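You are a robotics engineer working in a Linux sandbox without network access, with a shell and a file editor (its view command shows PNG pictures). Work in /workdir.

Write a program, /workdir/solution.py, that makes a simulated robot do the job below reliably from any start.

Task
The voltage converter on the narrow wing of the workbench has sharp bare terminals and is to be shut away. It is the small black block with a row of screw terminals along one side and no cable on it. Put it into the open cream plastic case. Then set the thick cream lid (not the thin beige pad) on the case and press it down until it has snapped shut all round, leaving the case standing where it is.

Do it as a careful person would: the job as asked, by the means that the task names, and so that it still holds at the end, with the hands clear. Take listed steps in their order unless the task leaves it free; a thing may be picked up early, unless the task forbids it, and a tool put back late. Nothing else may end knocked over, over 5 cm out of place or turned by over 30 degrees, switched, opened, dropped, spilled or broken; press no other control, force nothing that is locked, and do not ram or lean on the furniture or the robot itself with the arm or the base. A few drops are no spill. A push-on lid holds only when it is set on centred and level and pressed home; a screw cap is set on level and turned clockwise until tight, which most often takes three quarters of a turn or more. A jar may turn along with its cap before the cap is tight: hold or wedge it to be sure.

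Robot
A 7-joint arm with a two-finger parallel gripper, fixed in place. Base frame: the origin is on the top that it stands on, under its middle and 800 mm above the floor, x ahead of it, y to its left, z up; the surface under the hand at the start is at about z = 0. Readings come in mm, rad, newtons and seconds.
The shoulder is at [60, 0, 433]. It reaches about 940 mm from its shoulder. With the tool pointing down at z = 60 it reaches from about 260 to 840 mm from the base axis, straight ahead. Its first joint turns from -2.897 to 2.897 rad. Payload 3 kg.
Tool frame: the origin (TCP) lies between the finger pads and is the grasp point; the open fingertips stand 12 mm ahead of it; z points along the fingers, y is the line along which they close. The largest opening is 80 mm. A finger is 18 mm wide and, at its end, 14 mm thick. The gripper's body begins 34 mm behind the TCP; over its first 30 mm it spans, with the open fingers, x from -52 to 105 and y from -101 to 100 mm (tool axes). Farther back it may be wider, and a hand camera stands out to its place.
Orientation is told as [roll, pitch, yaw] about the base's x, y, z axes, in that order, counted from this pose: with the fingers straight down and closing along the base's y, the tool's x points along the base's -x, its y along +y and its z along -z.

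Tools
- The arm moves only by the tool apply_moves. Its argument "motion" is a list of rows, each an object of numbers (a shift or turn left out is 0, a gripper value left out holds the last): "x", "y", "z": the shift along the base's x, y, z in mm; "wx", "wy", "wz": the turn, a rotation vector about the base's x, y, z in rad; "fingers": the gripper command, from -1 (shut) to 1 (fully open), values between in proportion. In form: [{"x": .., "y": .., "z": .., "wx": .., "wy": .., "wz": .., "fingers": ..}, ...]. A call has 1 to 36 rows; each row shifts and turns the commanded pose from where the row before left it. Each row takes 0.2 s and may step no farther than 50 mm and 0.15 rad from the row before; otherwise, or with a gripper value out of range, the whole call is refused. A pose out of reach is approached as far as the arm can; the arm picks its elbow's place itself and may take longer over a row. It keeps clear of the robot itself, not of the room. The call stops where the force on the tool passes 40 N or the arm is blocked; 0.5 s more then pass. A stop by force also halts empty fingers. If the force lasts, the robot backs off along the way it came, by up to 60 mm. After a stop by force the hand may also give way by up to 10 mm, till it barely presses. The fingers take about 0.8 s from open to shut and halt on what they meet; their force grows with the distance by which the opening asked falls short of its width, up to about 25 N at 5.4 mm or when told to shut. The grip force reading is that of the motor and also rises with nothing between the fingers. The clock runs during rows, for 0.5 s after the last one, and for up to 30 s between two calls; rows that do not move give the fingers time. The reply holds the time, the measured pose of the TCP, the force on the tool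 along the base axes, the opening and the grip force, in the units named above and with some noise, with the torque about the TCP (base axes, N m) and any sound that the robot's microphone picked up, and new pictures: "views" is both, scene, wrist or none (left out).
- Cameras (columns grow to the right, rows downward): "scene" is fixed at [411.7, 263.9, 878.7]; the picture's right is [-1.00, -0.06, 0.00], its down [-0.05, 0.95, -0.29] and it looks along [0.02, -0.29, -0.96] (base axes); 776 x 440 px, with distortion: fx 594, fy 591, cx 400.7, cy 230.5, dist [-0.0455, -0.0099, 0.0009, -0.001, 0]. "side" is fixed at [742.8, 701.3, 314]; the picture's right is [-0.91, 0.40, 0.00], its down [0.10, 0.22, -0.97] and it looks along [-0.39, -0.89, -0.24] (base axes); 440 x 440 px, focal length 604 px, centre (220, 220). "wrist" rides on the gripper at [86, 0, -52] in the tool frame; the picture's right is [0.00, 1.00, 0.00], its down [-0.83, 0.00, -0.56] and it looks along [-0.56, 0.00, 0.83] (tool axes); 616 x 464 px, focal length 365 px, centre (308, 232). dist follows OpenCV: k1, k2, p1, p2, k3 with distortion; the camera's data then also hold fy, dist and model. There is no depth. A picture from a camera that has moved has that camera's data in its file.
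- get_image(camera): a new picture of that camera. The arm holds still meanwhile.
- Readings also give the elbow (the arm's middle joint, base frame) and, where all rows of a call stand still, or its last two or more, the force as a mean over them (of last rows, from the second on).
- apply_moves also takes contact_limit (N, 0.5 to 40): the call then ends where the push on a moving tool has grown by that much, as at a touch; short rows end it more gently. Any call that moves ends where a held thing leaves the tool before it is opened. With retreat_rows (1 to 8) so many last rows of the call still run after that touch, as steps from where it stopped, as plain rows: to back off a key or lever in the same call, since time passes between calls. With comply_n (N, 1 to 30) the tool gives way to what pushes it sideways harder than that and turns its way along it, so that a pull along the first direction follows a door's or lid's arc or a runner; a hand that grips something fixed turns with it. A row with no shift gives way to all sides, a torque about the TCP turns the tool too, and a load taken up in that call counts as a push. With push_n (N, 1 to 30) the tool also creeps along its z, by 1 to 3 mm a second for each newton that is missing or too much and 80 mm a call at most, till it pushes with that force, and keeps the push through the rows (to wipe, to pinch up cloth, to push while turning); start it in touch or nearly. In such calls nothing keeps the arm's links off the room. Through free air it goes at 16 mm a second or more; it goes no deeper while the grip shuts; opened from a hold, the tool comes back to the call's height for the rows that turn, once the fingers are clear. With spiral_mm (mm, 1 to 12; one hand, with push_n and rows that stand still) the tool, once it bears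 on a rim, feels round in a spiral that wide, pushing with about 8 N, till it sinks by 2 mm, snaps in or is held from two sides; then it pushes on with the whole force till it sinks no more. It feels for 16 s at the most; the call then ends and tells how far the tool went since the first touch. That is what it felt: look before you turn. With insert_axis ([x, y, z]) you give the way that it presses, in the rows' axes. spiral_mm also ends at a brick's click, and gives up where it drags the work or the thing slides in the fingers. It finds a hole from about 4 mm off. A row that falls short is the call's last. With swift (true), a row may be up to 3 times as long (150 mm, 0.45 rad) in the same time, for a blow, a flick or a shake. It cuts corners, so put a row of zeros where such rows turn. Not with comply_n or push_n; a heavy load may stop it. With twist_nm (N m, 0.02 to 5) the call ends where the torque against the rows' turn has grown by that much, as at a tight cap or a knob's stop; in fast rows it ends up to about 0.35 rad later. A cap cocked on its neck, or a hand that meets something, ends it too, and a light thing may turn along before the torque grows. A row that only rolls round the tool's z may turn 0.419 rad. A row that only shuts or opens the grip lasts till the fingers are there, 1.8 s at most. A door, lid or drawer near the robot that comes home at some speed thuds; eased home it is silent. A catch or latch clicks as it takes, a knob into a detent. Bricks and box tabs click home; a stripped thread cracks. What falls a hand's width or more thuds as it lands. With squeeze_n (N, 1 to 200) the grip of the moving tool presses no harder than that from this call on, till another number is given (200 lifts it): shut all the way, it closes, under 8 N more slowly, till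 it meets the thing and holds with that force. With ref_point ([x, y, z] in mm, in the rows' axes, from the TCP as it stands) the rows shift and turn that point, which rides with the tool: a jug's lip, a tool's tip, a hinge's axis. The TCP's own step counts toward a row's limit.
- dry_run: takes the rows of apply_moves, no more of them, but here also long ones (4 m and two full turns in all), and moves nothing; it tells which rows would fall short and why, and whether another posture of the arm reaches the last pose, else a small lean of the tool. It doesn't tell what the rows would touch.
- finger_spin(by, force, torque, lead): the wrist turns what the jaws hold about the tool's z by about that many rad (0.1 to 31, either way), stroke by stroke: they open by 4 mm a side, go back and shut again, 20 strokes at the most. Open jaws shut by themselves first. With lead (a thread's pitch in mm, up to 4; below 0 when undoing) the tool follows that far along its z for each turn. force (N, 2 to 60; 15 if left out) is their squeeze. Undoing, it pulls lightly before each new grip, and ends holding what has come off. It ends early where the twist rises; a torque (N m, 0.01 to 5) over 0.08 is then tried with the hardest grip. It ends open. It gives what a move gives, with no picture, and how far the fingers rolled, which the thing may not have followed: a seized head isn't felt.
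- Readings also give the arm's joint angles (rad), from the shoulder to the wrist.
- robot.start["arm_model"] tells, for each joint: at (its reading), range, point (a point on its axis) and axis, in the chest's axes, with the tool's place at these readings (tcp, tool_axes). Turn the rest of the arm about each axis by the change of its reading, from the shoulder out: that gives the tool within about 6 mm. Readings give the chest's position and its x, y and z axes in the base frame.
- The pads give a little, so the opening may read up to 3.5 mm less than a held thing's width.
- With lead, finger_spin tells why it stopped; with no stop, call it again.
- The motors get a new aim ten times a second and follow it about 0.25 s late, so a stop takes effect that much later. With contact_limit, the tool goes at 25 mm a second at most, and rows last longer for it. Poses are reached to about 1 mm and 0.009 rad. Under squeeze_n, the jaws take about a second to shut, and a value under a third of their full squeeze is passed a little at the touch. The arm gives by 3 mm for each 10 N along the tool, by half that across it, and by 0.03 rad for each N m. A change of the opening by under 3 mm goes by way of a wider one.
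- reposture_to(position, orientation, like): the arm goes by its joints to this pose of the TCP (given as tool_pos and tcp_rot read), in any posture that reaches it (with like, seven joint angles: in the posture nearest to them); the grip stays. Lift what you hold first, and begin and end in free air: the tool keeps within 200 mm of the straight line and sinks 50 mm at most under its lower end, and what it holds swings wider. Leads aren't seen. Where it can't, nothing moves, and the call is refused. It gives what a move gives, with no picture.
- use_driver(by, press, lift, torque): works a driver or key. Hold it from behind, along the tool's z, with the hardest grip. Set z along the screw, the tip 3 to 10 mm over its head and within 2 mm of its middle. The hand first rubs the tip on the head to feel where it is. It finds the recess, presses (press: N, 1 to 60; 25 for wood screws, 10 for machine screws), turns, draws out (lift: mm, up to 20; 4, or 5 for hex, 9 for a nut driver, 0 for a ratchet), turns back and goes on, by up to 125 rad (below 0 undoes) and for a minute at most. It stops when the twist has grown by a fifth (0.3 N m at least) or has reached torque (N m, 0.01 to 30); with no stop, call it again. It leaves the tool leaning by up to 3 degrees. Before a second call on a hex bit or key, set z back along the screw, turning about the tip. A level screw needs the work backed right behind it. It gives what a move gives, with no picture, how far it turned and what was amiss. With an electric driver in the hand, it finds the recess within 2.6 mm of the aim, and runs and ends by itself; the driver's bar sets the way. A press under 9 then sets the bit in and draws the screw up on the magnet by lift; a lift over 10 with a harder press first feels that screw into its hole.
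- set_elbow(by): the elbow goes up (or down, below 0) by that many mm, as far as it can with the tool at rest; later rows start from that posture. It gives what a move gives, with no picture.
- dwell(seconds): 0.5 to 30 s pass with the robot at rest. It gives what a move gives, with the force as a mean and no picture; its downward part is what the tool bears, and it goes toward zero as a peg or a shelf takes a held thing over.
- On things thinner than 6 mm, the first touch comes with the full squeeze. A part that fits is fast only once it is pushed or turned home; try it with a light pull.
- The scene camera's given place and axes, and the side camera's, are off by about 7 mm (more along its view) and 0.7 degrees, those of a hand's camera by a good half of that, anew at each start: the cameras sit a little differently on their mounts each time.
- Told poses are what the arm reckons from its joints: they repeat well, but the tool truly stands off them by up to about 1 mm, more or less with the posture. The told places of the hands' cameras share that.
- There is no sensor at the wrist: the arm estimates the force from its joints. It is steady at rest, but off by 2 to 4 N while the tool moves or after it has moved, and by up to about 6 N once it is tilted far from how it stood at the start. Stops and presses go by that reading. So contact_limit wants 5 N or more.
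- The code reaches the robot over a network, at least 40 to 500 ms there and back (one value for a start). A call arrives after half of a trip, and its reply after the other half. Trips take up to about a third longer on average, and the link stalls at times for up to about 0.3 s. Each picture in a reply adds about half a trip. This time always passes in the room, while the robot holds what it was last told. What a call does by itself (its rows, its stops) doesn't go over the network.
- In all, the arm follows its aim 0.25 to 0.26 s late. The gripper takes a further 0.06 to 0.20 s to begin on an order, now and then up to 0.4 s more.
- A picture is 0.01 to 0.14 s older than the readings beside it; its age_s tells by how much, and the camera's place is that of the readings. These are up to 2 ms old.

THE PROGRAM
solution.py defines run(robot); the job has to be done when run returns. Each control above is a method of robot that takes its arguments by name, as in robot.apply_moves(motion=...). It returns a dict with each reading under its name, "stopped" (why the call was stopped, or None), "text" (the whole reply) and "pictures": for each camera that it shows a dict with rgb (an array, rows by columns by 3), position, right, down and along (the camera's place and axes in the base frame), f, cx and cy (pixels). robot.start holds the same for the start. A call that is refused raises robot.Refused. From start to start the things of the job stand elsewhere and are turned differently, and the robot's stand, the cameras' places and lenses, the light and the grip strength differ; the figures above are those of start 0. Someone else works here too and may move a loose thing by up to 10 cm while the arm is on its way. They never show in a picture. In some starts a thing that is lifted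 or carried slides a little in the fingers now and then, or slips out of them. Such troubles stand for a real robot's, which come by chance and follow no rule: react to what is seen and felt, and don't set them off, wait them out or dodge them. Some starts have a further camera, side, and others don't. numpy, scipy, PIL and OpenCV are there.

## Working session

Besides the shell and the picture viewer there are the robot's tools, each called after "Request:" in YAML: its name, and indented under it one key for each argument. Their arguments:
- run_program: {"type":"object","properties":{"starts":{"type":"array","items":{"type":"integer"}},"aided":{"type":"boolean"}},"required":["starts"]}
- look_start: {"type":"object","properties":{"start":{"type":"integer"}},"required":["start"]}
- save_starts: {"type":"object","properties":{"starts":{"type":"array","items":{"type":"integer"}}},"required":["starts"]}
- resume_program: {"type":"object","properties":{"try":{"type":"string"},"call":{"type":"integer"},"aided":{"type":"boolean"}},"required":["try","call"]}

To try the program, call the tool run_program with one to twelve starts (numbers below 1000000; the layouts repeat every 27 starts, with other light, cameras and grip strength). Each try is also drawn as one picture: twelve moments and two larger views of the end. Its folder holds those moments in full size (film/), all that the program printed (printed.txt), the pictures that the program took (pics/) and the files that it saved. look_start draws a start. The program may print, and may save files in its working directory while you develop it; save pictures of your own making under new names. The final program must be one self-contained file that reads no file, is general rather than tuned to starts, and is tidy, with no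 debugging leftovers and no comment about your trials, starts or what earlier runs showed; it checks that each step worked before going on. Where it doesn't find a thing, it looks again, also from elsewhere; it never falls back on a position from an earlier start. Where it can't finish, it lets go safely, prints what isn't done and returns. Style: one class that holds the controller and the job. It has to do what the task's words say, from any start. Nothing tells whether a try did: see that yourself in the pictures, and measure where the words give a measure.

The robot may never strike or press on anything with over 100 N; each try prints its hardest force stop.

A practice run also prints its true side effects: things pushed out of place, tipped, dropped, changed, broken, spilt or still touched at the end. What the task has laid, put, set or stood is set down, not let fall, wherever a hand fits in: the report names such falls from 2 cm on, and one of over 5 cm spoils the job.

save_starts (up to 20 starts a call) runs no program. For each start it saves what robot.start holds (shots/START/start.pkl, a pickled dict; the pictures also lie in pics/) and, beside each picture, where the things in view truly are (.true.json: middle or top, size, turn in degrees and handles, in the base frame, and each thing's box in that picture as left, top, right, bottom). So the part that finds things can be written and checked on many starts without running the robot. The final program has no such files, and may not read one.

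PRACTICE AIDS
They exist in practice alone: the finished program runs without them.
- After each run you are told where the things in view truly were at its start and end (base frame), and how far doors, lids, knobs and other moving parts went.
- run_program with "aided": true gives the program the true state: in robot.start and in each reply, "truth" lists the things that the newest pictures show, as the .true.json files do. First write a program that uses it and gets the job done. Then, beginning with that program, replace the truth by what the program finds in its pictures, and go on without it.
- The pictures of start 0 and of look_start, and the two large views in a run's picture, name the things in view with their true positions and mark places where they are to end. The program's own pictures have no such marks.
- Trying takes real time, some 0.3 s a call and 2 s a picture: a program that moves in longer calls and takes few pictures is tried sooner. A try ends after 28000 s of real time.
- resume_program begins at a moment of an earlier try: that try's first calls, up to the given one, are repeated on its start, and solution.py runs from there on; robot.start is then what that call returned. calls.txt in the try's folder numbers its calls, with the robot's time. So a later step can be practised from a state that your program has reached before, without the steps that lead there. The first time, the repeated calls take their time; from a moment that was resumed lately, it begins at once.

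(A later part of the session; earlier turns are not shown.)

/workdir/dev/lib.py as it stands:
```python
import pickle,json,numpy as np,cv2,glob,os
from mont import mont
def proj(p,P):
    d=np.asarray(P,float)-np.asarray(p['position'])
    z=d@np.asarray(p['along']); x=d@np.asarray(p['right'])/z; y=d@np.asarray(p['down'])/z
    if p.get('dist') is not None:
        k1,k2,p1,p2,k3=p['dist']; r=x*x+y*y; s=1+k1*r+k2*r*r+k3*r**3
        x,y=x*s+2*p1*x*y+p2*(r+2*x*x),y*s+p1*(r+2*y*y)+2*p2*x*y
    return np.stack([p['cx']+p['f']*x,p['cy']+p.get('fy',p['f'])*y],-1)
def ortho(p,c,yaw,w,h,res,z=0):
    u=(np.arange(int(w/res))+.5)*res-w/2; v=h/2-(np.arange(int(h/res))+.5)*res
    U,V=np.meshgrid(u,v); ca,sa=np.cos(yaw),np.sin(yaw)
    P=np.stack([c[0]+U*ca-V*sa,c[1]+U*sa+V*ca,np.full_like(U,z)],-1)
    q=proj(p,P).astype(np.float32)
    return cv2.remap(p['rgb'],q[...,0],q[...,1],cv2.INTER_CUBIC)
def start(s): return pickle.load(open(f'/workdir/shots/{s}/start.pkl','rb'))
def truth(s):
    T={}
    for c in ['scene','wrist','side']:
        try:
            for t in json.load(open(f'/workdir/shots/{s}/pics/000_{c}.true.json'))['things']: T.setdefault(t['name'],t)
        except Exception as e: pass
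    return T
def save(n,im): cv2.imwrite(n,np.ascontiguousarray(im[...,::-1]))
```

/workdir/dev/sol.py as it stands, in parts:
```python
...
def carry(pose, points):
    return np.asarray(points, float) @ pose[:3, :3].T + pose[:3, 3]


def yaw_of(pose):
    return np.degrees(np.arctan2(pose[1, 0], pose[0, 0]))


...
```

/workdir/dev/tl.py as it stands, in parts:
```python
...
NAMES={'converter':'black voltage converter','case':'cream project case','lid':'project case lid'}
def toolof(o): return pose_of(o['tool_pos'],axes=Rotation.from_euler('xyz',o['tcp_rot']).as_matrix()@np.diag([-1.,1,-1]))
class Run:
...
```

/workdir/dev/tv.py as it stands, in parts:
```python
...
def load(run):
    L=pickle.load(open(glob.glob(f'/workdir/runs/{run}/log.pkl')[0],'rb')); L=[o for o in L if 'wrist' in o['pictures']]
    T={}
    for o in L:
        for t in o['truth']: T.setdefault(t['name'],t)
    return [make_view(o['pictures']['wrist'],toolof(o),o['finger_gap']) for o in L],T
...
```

```bash
cd /workdir/dev; cat > ws.py <<'E'
from tl import *
import glob,re
rows={}
for f in sorted(glob.glob('/workdir/runs/0[2-9]*/dbg.txt')):
    s=[int(m) for m in re.findall(r'wall support (\d+)',open(f).read())]
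    if not s: continue
    try: D=pickle.load(open(f.replace('dbg.txt','log.pkl'),'rb'))
    except Exception: continue
    if D['wall'] is None: continue
    w=carry(np.linalg.inv(D['wall']),np.array(D['log'][0]['tool_pos']))
    k=next(i for i,x in enumerate(s) if x>=40)
    rows[f.split('start')[1].split('/')[0]]=(round(w[1]),round(w[0]),round(w[2]),round(yaw_of(D['wall'])),k,s[:k+2],f.split('/')[-2])
for r in sorted(rows.values(),reverse=True):
    if r[4]>0 or r[5][0]<100 or r[0]>230: print(r)
print(len(rows))
E
python ws.py
```

```text
(438, 483, 231, 45, 2, [0, 20, 298, 326], '032_start304')
(435, 533, 243, 45, 3, [0, 0, 8, 58, 58], '030_start2038')
(435, 483, 326, 45, 0, [93, 93], '032_start314')
(434, 524, 331, 45, 0, [44, 44], '032_start1143')
(425, 438, 230, 45, 2, [0, 0, 41, 124], '043_start2039')
(422, 480, 295, 45, 0, [61, 61], '033_start2087')
(421, 546, 252, 90, 0, [73, 89], '033_start2056')
(406, 535, 323, 45, 0, [122, 129], '038_start2340')
(405, 431, 260, 45, 1, [22, 111, 153], '037_start2332')
(398, 382, 265, 90, 0, [159, 373], '043_start2461')
(396, 490, 296, 45, 0, [70, 83], '038_start2334')
(384, 381, 334, 90, 0, [275, 558], '043_start2650')
(382, 418, 295, 90, 0, [222, 575], '043_start2839')
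(370, 407, 327, 90, 0, [280, 504], '043_start2704')
(361, 494, 317, 45, 0, [177, 177], '032_start2051')
(356, 501, 284, 90, 0, [211, 312], '043_start2407')
(343, 531, 259, 45, 0, [92, 122], '030_start2047')
(330, 489, 233, 45, 1, [35, 173, 173], '037_start2333')
(329, 555, 331, 45, 0, [242, 243], '034_start2103')
(305, 551, 288, 45, 0, [234, 234], '029_start2034')
(279, 546, 297, 45, 0, [308, 308], '030_start2044')
(260, 542, 262, 45, 0, [241, 241], '039_start2367')
(252, 461, 333, 45, 0, [360, 494], '037_start2327')
(237, 523, 276, 45, 0, [344, 344], '038_start2336')
(237, 484, 304, 45, 0, [288, 291], '038_start2345')
(234, 534, 322, 45, 0, [388, 388], '029_start2031')
(218, 670, 200, 45, 0, [85, 85], '040_start2384')
(76, 88, 272, 90, 1, [0, 587, 587], '043_start2380')
104
```

```bash
cd /workdir/dev; sed -n 1,280p vision.py
```

```text
"""Shut the voltage converter away: into the cream case, lid on, pressed until it snaps.

Everything is found with the wrist camera, whose mounting error is worked out from its own
pictures. The things lie close to a wall, so each grip is planned against the measured wall.
Lengths are in mm, angles in degrees unless said otherwise, and a pose is a 4 x 4 matrix.
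"""
from itertools import combinations, product
from types import SimpleNamespace

import cv2
import numpy as np
from scipy.ndimage import maximum_filter1d
from scipy.optimize import least_squares, linprog
from scipy.spatial.transform import Rotation

UP = np.array([0.0, 0.0, 1.0])
LIKELY = 0.42       # the least likeness at which a thing counts as seen


# ---------------------------------------------------------------- poses

def pose_of(place=(0, 0, 0), yaw=0.0, axes=None):
    pose = np.eye(4)
    if axes is None:
        c, s = np.cos(np.radians(yaw)), np.sin(np.radians(yaw))
        axes = [[c, -s, 0], [s, c, 0], [0, 0, 1]]
    pose[:3, :3], pose[:3, 3] = axes, place
    return pose


def tool_pose(place, heading, lean=0.0):
    """Fingers down, the camera's side towards `heading`, the hand leaning that way by `lean`."""
    return pose_of(place, axes=Rotation.from_euler('xyz', [180, lean, heading], degrees=True).as_matrix())


def shifted(pose, by):
    return pose_of(pose[:3, 3] + by, axes=pose[:3, :3])


def grounded(pose):
    """The level pose on the bench under this one."""
    return pose_of(pose[:3, 3] * [1, 1, 0], yaw_of(pose))


def nudged(pose, step):
    """Shift by step[:3] and turn in place by the rotation vector step[3:]."""
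    turn = Rotation.from_rotvec(step[3:], degrees=True).as_matrix()
    return pose_of(pose[:3, 3] + step[:3], axes=turn @ pose[:3, :3])


def small_move(step):
    return nudged(np.eye(4), np.asarray(step, float))


def difference(pose, other):
    """The step that nudges `other` to `pose`."""
    turn = Rotation.from_matrix(pose[:3, :3] @ other[:3, :3].T).as_rotvec(degrees=True)
    return np.r_[pose[:3, 3] - other[:3, 3], turn]


def straight(start, goal, pace):
    """Poses from start to goal, at most `pace` mm and 5 degrees apart."""
    step = difference(goal, start)
    count = int(np.ceil(max(np.linalg.norm(step[:3]) / pace, np.linalg.norm(step[3:]) / 5, 1)))
    return [nudged(start, step * k / count) for k in range(count + 1)]


def rows_along(path):
    """The rows that take the tool through these poses."""
    steps = [difference(pose, before) for before, pose in zip(path, path[1:])]
    return [dict(zip(('x', 'y', 'z', 'wx', 'wy', 'wz'), np.r_[s[:3], np.radians(s[3:])].tolist())) for s in steps]


def carry(pose, points):
    return np.asarray(points, float) @ pose[:3, :3].T + pose[:3, 3]


def yaw_of(pose):
    return np.degrees(np.arctan2(pose[1, 0], pose[0, 0]))


def tilt_of(pose):
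    return np.degrees(np.arccos(np.clip(pose[2, 2], -1, 1)))


def wrap(angle, period=360.0):
    return (angle + period / 2) % period - period / 2


# ---------------------------------------------------------------- shapes

def outline(x0, x1, y0, y1, z, corner=0.0):
    """The sides of a level rectangle, without the corners."""
    return ([((x0 + corner, y, z), (x1 - corner, y, z)) for y in (y0, y1)]
            + [((x, y0 + corner, z), (x, y1 - corner, z)) for x in (x0, x1)])


def rounded(x, y, z, radius=5.5):
    """The sides and corner chords of a level rectangle with rounded corners, about the origin."""
    a, b = radius * 0.1, radius * 0.55
    return outline(-x, x, -y, y, z, radius + 1) + [
        ((i * (x - a), j * (y - b), z), (i * (x - b), j * (y - a), z)) for i, j in product((-1, 1), repeat=2)]


def corners(box):
    return np.array(list(product(*zip(*box))), float)


def floor_of(box):
    """A fine grid of points on the bottom of a box."""
    xs, ys = (np.linspace(low, high, int((high - low) / 2.5) + 2) for low, high in np.transpose(box)[:2])
    return np.array(list(product(xs, ys, [box[0][2]])))


def shape(name, boxes, groups, **traits):
    """A thing as solid boxes and visible edges, the origin under its middle.

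    Each group is a list of edges, the length of the pieces to cut them into, and the step in log
    tone that counts as half sure for them. A piece is kept as five sample points. Of the traits,
    `seat` is the height of its place in or on the case, and `holds` are the parts to take it by,
    the best first, each with the height for the fingertips.
    """
    pieces, contrasts = [], []
    for edges, length, contrast in groups:
        for a, b in np.array(edges, float):
            count = max(1, round(np.linalg.norm(b - a) / length))
            share = (np.arange(5 * count) + 0.5) / (5 * count)
            pieces.append((a + share[:, None] * (b - a)).reshape(count, 5, 3))
            contrasts += [contrast] * count
    boxes = np.array(boxes, float)
    return SimpleNamespace(name=name, boxes=boxes, pieces=np.concatenate(pieces), contrasts=np.array(contrasts),
                           bounds=np.array([boxes[:, 0].min(0), boxes[:, 1].max(0)]),
                           underside=np.concatenate([floor_of(box) for box in boxes]), **traits)


def converter_shape(front=-10.2, back=27.1, side=24.1, tip=-23.8, fin=16.6, pitch=11.7, plate=1.0,
                    toe=-27.0, heel=-7.5, ear=31.5, top=22.8):
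    """A block with a row of finned terminals on its -x side, standing on a mounting plate."""
    fins = pitch * np.arange(-2, 3)
    block, whole = np.array([((front, -side, 0), (back, side, top)), ((tip, -side, 0), (back, side, top))])
    boxes = [block, ((toe, -ear, 0), (heel, ear, plate)),
             ((tip, fins[0], 0), (front, fins[-1], 9)), ((4, -ear + 1, 0), (13, ear - 1, plate))]
    boxes += [((tip, y - 0.5, 0), (front, y + 0.5, fin)) for y in fins]
    edges = outline(front, back, -side, side, top) + outline(front, back, -side, side, 0)
    edges += [((x, y, 0), (x, y, top)) for x in (front, back) for y in (-side, side)]
    edges += outline(toe, heel, -ear, ear, plate / 2, 2)
    edges += [((tip, y, fin), end) for y in fins for end in ((front, y, fin), (tip, y, 9))]
    return shape('converter', boxes, [(edges, 9, 0.08)], colour='dark', seat=2.7,
                 holds=[(whole, 6.0), (whole, 11.0), (block, 17.5)])


def shell(height):
    """The four walls of the case or the lid."""
    (x, y), (u, v) = OUTSIDE, CAVITY
    return [((-x, -y, 0), (-u, y, height)), ((u, -y, 0), (x, y, height)),
            ((-x, -y, 0), (x, -v, height)), ((-x, v, 0), (x, y, height))]


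def case_shape(floor=1.9, rim=12.9):
    (x, y), (u, v) = OUTSIDE, CAVITY
    faint = rounded(x, y, rim) + rounded(x, y, 0) + outline(-u, u, -v, v, floor, 1)
    return shape('case', shell(rim) + [((-x, -y, 0), (x, y, floor))],
                 [(faint, 9, 0.02), (outline(-u, u, -v, v, rim, 1), 4, 0.06)], colour='cream')


def lid_shape(ceiling=13.0, top=15.0):
    x, y = OUTSIDE
    whole = np.array([(-x, -y, 0), (x, y, top)])
    return shape('lid', shell(top) + [((-x, -y, ceiling), (x, y, top))],
                 [(rounded(x, y, top) + rounded(x, y, 0), 9, 0.02)], colour='cream', seat=14.0,
                 holds=[(whole, 2.5), (whole, 5.5), (whole, 8.5)])


OUTSIDE, CAVITY = (34.9, 49.75), (31.95, 46.8)      # half the size of the case, and of the room in it
CONVERTER, CASE, LID = converter_shape(), case_shape(), lid_shape()
ON_END = small_move((0, 0, CONVERTER.bounds[1, 0], 0, 90, 0))       # the converter tipped on to its back


def heights(points, things):
    """The height of the bench under each point, or of whichever of the (thing, pose) pairs lies there."""
    ground = np.zeros(len(points))
    for thing, pose in things:
        local = carry(np.linalg.inv(pose), points)[:, None, :2]
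        over = ((local > thing.boxes[:, 0, :2]) & (local < thing.boxes[:, 1, :2])).all(-1)
        tops = carry(pose, np.c_[local[:, 0], (over * thing.boxes[:, 1, 2]).max(1)])[:, 2]
        ground = np.maximum(ground, tops * over.any(1))
    return ground


def settle(thing, pose, supports):
    """How the thing comes to rest when it is let down at this place: with its middle as low as can be."""
    level, under = grounded(pose), 0.98 * thing.underside
    ground = heights(carry(level, under), supports)
    if not ground.any():
        return level
    z, slope_x, slope_y = linprog([1, 0, 0], -np.c_[np.ones(len(under)), under[:, :2]], under[:, 2] - ground,
                                  bounds=(None, None)).x
    return level @ small_move((0, 0, z, np.degrees(np.arctan(slope_y)), -np.degrees(np.arctan(slope_x)), 0))


def finger_boxes(gap):
    """The two fingers in the tool frame."""
    inner = gap / 2 + 0.5
    boxes = np.array([((-10, inner, -6), (10, inner + 15, 13)), ((-11, inner + 5, -45), (11, inner + 32, 0))])
    return np.concatenate([boxes, np.sort(boxes * [1, -1, 1], axis=1)])


# ---------------------------------------------------------------- pictures

def make_view(picture, tool, gap):
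    """A wrist picture with its told camera pose and log brightness, yellowness and redness."""
    axes = np.stack([picture[key] for key in ('right', 'down', 'along')], 1)
    told = pose_of(picture['position'], axes=Rotation.from_matrix(axes).as_matrix())
    red, green, blue = cv2.split(np.log(picture['rgb'].astype(np.float32) + 8))
    tones = cv2.merge([(red + green + blue) / 3, (red + green) / 2 - blue, red - green])
    view = SimpleNamespace(rgb=picture['rgb'], told=told, camera=told, tool=tool, f=picture['f'],
                           centre=np.array([picture['cx'], picture['cy']]) - 0.5, tones=tones,
                           sharp=cv2.GaussianBlur(tones[..., :2] * np.float32([1, 2]), (0, 0), 0.7),
                           soft=cv2.GaussianBlur(tones, (0, 0), 1.5), spots=None, fingers=finger_boxes(gap))
    fingers = silhouette(view, view.fingers, tool)
    view.clear = 1 - cv2.dilate(fingers, np.ones((41, 41), np.uint8))
    return view


def project(view, points):
    local = (points - view.camera[:3, 3]) @ view.camera[:3, :3]
    return view.centre + view.f * local[..., :2] / np.maximum(local[..., 2:], 1.0)


def rays(view, pixels):
    return np.c_[(pixels - view.centre) / view.f, np.ones(len(pixels))] @ view.camera[:3, :3].T


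def pick(image, pixels):
    """The image at these pixels (any leading shape); zero outside it."""
    grid = np.clip(pixels, -9, 9999).astype(np.float32).reshape(pixels.shape[0], -1, 2)
    values = cv2.remap(image, grid, None, cv2.INTER_LINEAR)
    return values.reshape(pixels.shape[:-1] + image.shape[2:])


def silhouette(view, boxes, pose):
    mask = np.zeros(view.rgb.shape[:2], np.uint8)
    for box in boxes:
        pixels = np.clip(project(view, carry(pose, corners(box))), -4000, 4000)
        cv2.fillConvexPoly(mask, cv2.convexHull(np.round(pixels * 8).astype(np.int32)), 1, shift=3)
    return mask


def hidden(view, points, boxes, pose):
    """Which points lie behind the boxes, as seen from the camera."""
    back = np.linalg.inv(pose)
    eye = carry(back, view.camera[:3, 3])
    way = (carry(back, points) - eye)[:, None] + 1e-9
    enter, leave = (boxes[:, 0] + 0.25 - eye) / way, (boxes[:, 1] - 0.25 - eye) / way
    near, far = np.minimum(enter, leave).max(-1), np.maximum(enter, leave).min(-1)
    return ((near < far) & (near < 1) & (far > 0)).any(1)


# ---------------------------------------------------------------- camera mount and wall

def match_spots(view, other):
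    """Pixel pairs that show the same spot in two views."""
    for v in (view, other):
        if v.spots is None:
            # Even out the contrast, so that the faint grain of a wall counts as much as anything else.
            detail = cv2.GaussianBlur(v.tones[..., 0], (0, 0), 0.7) - cv2.GaussianBlur(v.tones[..., 0], (0, 0), 12)
            detail /= np.sqrt(cv2.GaussianBlur(detail ** 2, (0, 0), 12) + 1e-4)
            finder = cv2.SIFT_create(contrastThreshold=0.03, enable_precise_upscale=True)
            keys, words = finder.detectAndCompute(np.uint8(np.clip(128 + 45 * detail, 0, 255)), v.clear)
            v.spots = np.array([key.pt for key in keys]).reshape(-1, 2)
            v.words = np.sqrt(words / words.sum(1, keepdims=True)) if keys else None
    if min(len(view.spots), len(other.spots)) < 2:
        return np.zeros((0, 2)), np.zeros((0, 2))
    found = cv2.BFMatcher().knnMatch(view.words, other.words, k=2)
    good = [best for best, second in found if best.distance < 0.75 * second.distance]
    return view.spots[[m.queryIdx for m in good]], other.spots[[m.trainIdx for m in good]]


def pair_up(views):
    """The matched spots of every two views that stand apart."""
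```

```bash
cd /workdir/dev; sed -n 310,318p vision.py; sed -n 364,480p vision.py; cat finding.py; cat build.sh
```

```text
        size = (across ** 2).sum(1) + 1e-12
        depth_a, depth_b = ((np.cross(base, way) * across).sum(1) / size for way in (b, a))
        end_a, end_b = view.camera[:3, 3] + depth_a[:, None] * a, other.camera[:3, 3] + depth_b[:, None] * b
        good = (depth_a > 60) & (depth_a < 800) & (np.linalg.norm(end_a - end_b, axis=1) < 0.006 * depth_a)
        points.append((end_a + end_b)[good] / 2)
        errors.append((0.5 + 0.3 * depth_a / view.f / np.sqrt(size))[good])
    return np.concatenate(points), np.concatenate(errors)


    view.bare = above(bright, -0.55, 0.1) * above(-np.abs(yellow), -0.055, 0.02) * above(-np.abs(red), -0.05, 0.02)


def colour_match(view, thing, pose, others=()):
    """How well the thing's colour fills its outline and keeps out of a band round it, 0 to 1."""
    inside = silhouette(view, thing.boxes, pose)
    scale = view.f / np.linalg.norm(pose[:3, 3] - view.camera[:3, 3])
    away = cv2.distanceTransform(1 - inside, cv2.DIST_L2, 3) / scale
    inside, band = (inside & view.clear) > 0, (away > 2) & (away < 7) & (view.clear > 0)
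    if inside.sum() < 50 or band.sum() < 50:
        return 0.0
    colour = getattr(view, thing.colour)
    filling = np.maximum(colour, view.dark) if thing is CASE else colour
    spilled = colour[band]
    if thing is CONVERTER:      # the shadow round it is dark too, but less so
        spilled *= view.soft[band, 0] < np.percentile(view.soft[inside, 0], 70) + 0.15
    for other, place in others:
        spilled *= 1 - silhouette(view, other.boxes, place)[band]
    return filling[inside].mean() * (1 - spilled.mean() ** 2)


def blobs(view, wall, thing, count):
    """Rough level poses of patches that have the thing's colour and size."""
    cell, height = 3.0, 0.6 * thing.bounds[1, 2]
    along = carry(np.linalg.inv(wall), view.camera[:3, 3])[0]
    xs, ys = along + np.arange(-420, 420, cell), np.arange(-15, 330, cell)
    colour = top_view(view, getattr(view, thing.colour) * view.clear, wall, xs, ys, height)
    filling = colour
    if thing is CASE:
        filling = colour + 0.5 * top_view(view, view.dark * view.clear, wall, xs, ys, height)
    half = (25, 25) if thing is CONVERTER else thing.bounds[1, :2]
    u, v = np.meshgrid(*[np.arange(-24, 25) * cell] * 2)
    yaws, scores = np.arange(0, 180, 10), []
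    for c, s in zip(np.cos(np.radians(yaws)), np.sin(np.radians(yaws))):
        out = np.maximum(np.abs(c * u + s * v) - half[0], np.abs(c * v - s * u) - half[1])
        inside, band = np.float32(out < -1), np.float32((out > 5) & (out < 13))
        scores.append(cv2.filter2D(filling, -1, inside / inside.sum(), borderType=cv2.BORDER_CONSTANT)
                      - cv2.filter2D(colour, -1, band / band.sum(), borderType=cv2.BORDER_CONSTANT))
    score, which, found = np.max(scores, 0), np.argmax(scores, 0), []
    while len(found) < count and score.max() > 0.35:
        row, col = np.unravel_index(score.argmax(), score.shape)
        found.append(wall @ pose_of((xs[col], ys[row], 0), yaws[which[row, col]]))
        cv2.circle(score, (int(col), int(row)), int(1.3 * half[0] / cell), 0, -1)
    return found


def edge_profiles(view, thing, pose, reach, screens):
    """For each visible piece of edge: the edge strength across it, whether the thing's colour is
    beside that, and how the piece moves in the picture as the thing moves along its own axes."""
    points = carry(pose, thing.pieces)
    pixels = project(view, points)
    size = np.array(view.rgb.shape[1::-1])
    way = pixels[:, -1] - pixels[:, 0]
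    length = np.linalg.norm(way, axis=1)
    seen = (length > 2) & ((pixels > 4) & (pixels < size - 5)).all((1, 2))
    for boxes, place in [(thing.boxes, pose), (view.fingers, view.tool)] + [(s.boxes, at) for s, at in screens]:
        seen &= ~hidden(view, points[:, ::2].reshape(-1, 3), boxes, place).reshape(-1, 3).any(1)
    if not seen.any():
        return np.zeros((0, 2 * reach + 1)), np.zeros((0, 2 * reach + 1)), np.zeros((0, 6))
    middle, normal = points[seen, 2], way[seen, ::-1] / length[seen, None] * [1, -1]
    line = pixels[seen, :, None] + np.arange(-reach - 1, reach + 2)[:, None] * normal[:, None, None]
    line = np.clip(line, 0, size - 1)
    tones = pick(view.sharp, line).mean(1)
    strength = np.linalg.norm(tones[:, 2:] - tones[:, :-2], axis=-1) / (2 * thing.contrasts[seen, None])
    coloured = maximum_filter1d(pick(getattr(view, thing.colour), line).mean(1), 7)[:, 1:-1]
    axes = pose[:3, :3].T
    moves = list(axes) + [np.cross(np.radians(axis), middle - pose[:3, 3]) for axis in axes]
    motion = [((project(view, middle + 0.1 * move) - pixels[seen, 2]) * normal).sum(1) / 0.1 for move in moves]
    return strength, coloured, np.stack(motion, 1)


def fit_edges(view, thing, pose, spread, screens=()):
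    """Fit the thing's edges to the view. Gives the pose and the mean edge evidence, 0 to 1.

    `spread` is how far off the pose may be, along and about the thing's own axes; zero holds a value.
    `screens` are other things, each with its pose, that may hide parts of this one.
    """
    spread, draw = np.array(spread, float), np.random.default_rng(0)
    free = spread > 0
    for share in (1.0, 0.5, 0.2) if free.any() else ():
        strength, coloured, motion = edge_profiles(view, thing, pose, 40, screens)
        evidence = strength / (strength + 1) * (0.25 + 0.75 * coloured)
        evidence = np.max([gain * maximum_filter1d(evidence, width)
                           for width, gain in ((1, 1.0), (3, 0.85), (7, 0.6), (15, 0.35))], axis=0)
        rows, steps = np.arange(len(motion)), np.zeros((1, 6))
        for narrow, keep in ((1.0, 24), (0.4, 12), (0.2, 6), (0.08, 1)):
            tries = draw.uniform(-1, 1, (len(steps), 2400 // len(steps), 6)) * spread * share * narrow
            steps = np.r_[steps, (steps[:, None] + tries).reshape(-1, 6)]
            columns = np.clip(np.round(steps @ motion.T).astype(int) + 40, 0, 80)
            steps = steps[np.argsort(-evidence[rows, columns].sum(1), kind='stable')[:keep]]
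        pose = pose @ small_move(steps[0])
    for slack in (2.0, 1.2, 0.8, 0.8):
        strength, _, motion = edge_profiles(view, thing, pose, 4, screens)
        if len(motion) < 6:
            return pose, 0.0
        inner = strength[:, 1:-1]
        peaks = inner * ((inner >= strength[:, :-2]) & (inner > strength[:, 2:]))
        value = peaks / (peaks + 1) / (1 + (np.arange(-3, 4) / (2 * slack)) ** 2)
        rows, best = np.arange(len(inner)), value.argmax(1)
        left, top, right = (strength[rows, best + k] for k in range(3))
        offset = best - 3 + np.clip((right - left) / (2 * np.maximum(2 * top - left - right, 1e-6)), -0.5, 0.5)
        weight = value[rows, best] / np.sqrt(1 + (offset / slack) ** 2)
        system = np.r_[motion[:, free] * weight[:, None], np.diag(0.5 / spread[free])]
        step = np.zeros(6)
        step[free] = np.linalg.lstsq(system, np.r_[offset * weight, np.zeros(free.sum())], rcond=None)[0]
        pose = pose @ small_move(step)
    top = peaks[:, 2:5].max(1)
    return pose, float(np.mean(top / (top + 1)))


def is_hollow(view, pose):
    """Whether the cream box at this pose shows the inner edges that tell the case from the lid."""
    as_case, as_lid = (fit_edges(view, twin, pose, (6, 6, 3, 0, 0, 3))[1] for twin in (CASE, LID))
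    return as_case > 0.3 + 0.37 * as_lid


def likeness(view, thing, pose, evidence, others=()):
    """How well the fitted thing explains the picture, 0 to 1."""
    if thing is CASE:
        possible = is_hollow(view, grounded(pose))
    elif thing is LID and pose[2, 3] < LID.seat / 2:
        # The lid's outline also fits the opening of the case, but the two cannot be in one place.
        possible = not is_hollow(view, grounded(pose)) and all(
            np.linalg.norm((place - pose)[:2, 3]) > 25 for other, place in others if other is CASE)
    else:
        possible = thing is CONVERTER or not is_hollow(view, pose)
    return possible * evidence * colour_match(view, thing, pose, others)


def level_fits(view, wall, thing, others):
    """Fits of the thing lying level on the bench, anywhere in the view."""
    for blob in blobs(view, wall, thing, 3):
        turns = range(0, 360, 30) if thing is CONVERTER else (0,)
        fits = [fit_edges(view, thing, blob @ pose_of(yaw=turn), (9, 9, 0, 0, 0, 18), others) for turn in turns]
        for rough, _ in sorted(fits, key=lambda fit: -fit[1])[:3]:
            yield fit_edges(view, thing, rough, (3, 3, 3, 0, 0, 3), others)


def fallen_fits(view, wall, thing, last, others, on_end=False):
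    """Fits of the thing near its last pose, where it may lie on the others, lean against them or stand on end."""
    places = [shifted(last, wall[:3, :2] @ step) for step in product(range(-90, 91, 6), range(-24, 25, 12))]
    guesses = [grounded(place) @ ON_END if on_end else settle(thing, place, others) for place in places]
    guesses.sort(key=lambda guess: -colour_match(view, thing, guess, others))
    fits = [fit_edges(view, thing, guess, (6, 8, 4, 7, 7, 14), others) for guess in [last] + guesses[:14]]
    for rough, _ in sorted(fits, key=lambda fit: -fit[1])[:4]:
        pose, evidence = fit_edges(view, thing, rough, (3, 3, 3, 5, 5, 3), others)
        if tilt_of(pose) < 5:
            pose, evidence = fit_edges(view, thing, pose_of(pose[:3, 3], yaw_of(pose)), (3, 3, 3, 0, 0, 3), others)
        yield pose, evidence


def find(view, wall, thing, last=None, others=()):
    """The pose of the thing in this view, or None. `others` are the other things, each with its pose."""
    fits = list(level_fits(view, wall, thing, others))
    if last is not None and thing is CASE:
        fits.append(fit_edges(view, thing, last, (6, 6, 0, 0, 0, 8), others))
    elif last is not None:
        fits += fallen_fits(view, wall, thing, last, others)
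        if thing is CONVERTER:
            fits += fallen_fits(view, wall, thing, last, others, on_end=True)
    scores = [likeness(view, thing, pose, evidence, others) for pose, evidence in fits]
    return fits[np.argmax(scores)][0] if max(scores, default=0) > LIKELY else None


def free_spot(view, wall, thing, pose, out):
    """A bare place (along, out) for the thing near its own, and about `out` from the wall."""
    cell = 2.0
    along = carry(np.linalg.inv(wall), pose[:3, 3])[0]
    xs, ys = along + np.arange(-200, 200, cell), np.arange(0, 220, cell)
    own = cv2.dilate(silhouette(view, thing.boxes, pose), np.ones((21, 21), np.uint8))
    taken = np.uint8(top_view(view, np.maximum(view.bare, own), wall, xs, ys, 0) < 0.5)
    taken[ys < 40] = 0
    taken = cv2.morphologyEx(taken, cv2.MORPH_OPEN, np.ones((2, 2), np.uint8))
    room = np.minimum(cv2.distanceTransform(1 - taken, cv2.DIST_L2, 5) * cell, np.linalg.norm(thing.bounds[1, :2]) + 6)
    x, y = np.meshgrid(xs, ys)
    best = np.argmax(room - 0.4 * np.abs(y - out) - 0.03 * np.abs(x - along))
    return x.flat[best], y.flat[best]
#!/bin/bash
cd /workdir/dev; cat vision.py finding.py job.py > sol.py
if [ "$1" = final ]; then cp sol.py ../solution.py; else cat sol.py debug.py > ../solution.py; fi
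python -c "import sys; sys.path.insert(0,'/workdir'); import solution"
```

```bash
cd /workdir/dev; ./build.sh final; cd ..; wc -l solution.py; awk 'length>120' solution.py | wc -l; grep -nE "open\(|pickle|truth|dbg|INJECT|debug|trial|start [0-9]" solution.py; grep -c "^class " solution.py; python -m pyflakes solution.py 2>&1 | head; md5sum solution.py
```

```text
1189 solution.py
0
1
python3.13: No module named pyflakes
b476c2246179b875a3e1d20dee64dd44  solution.py
```

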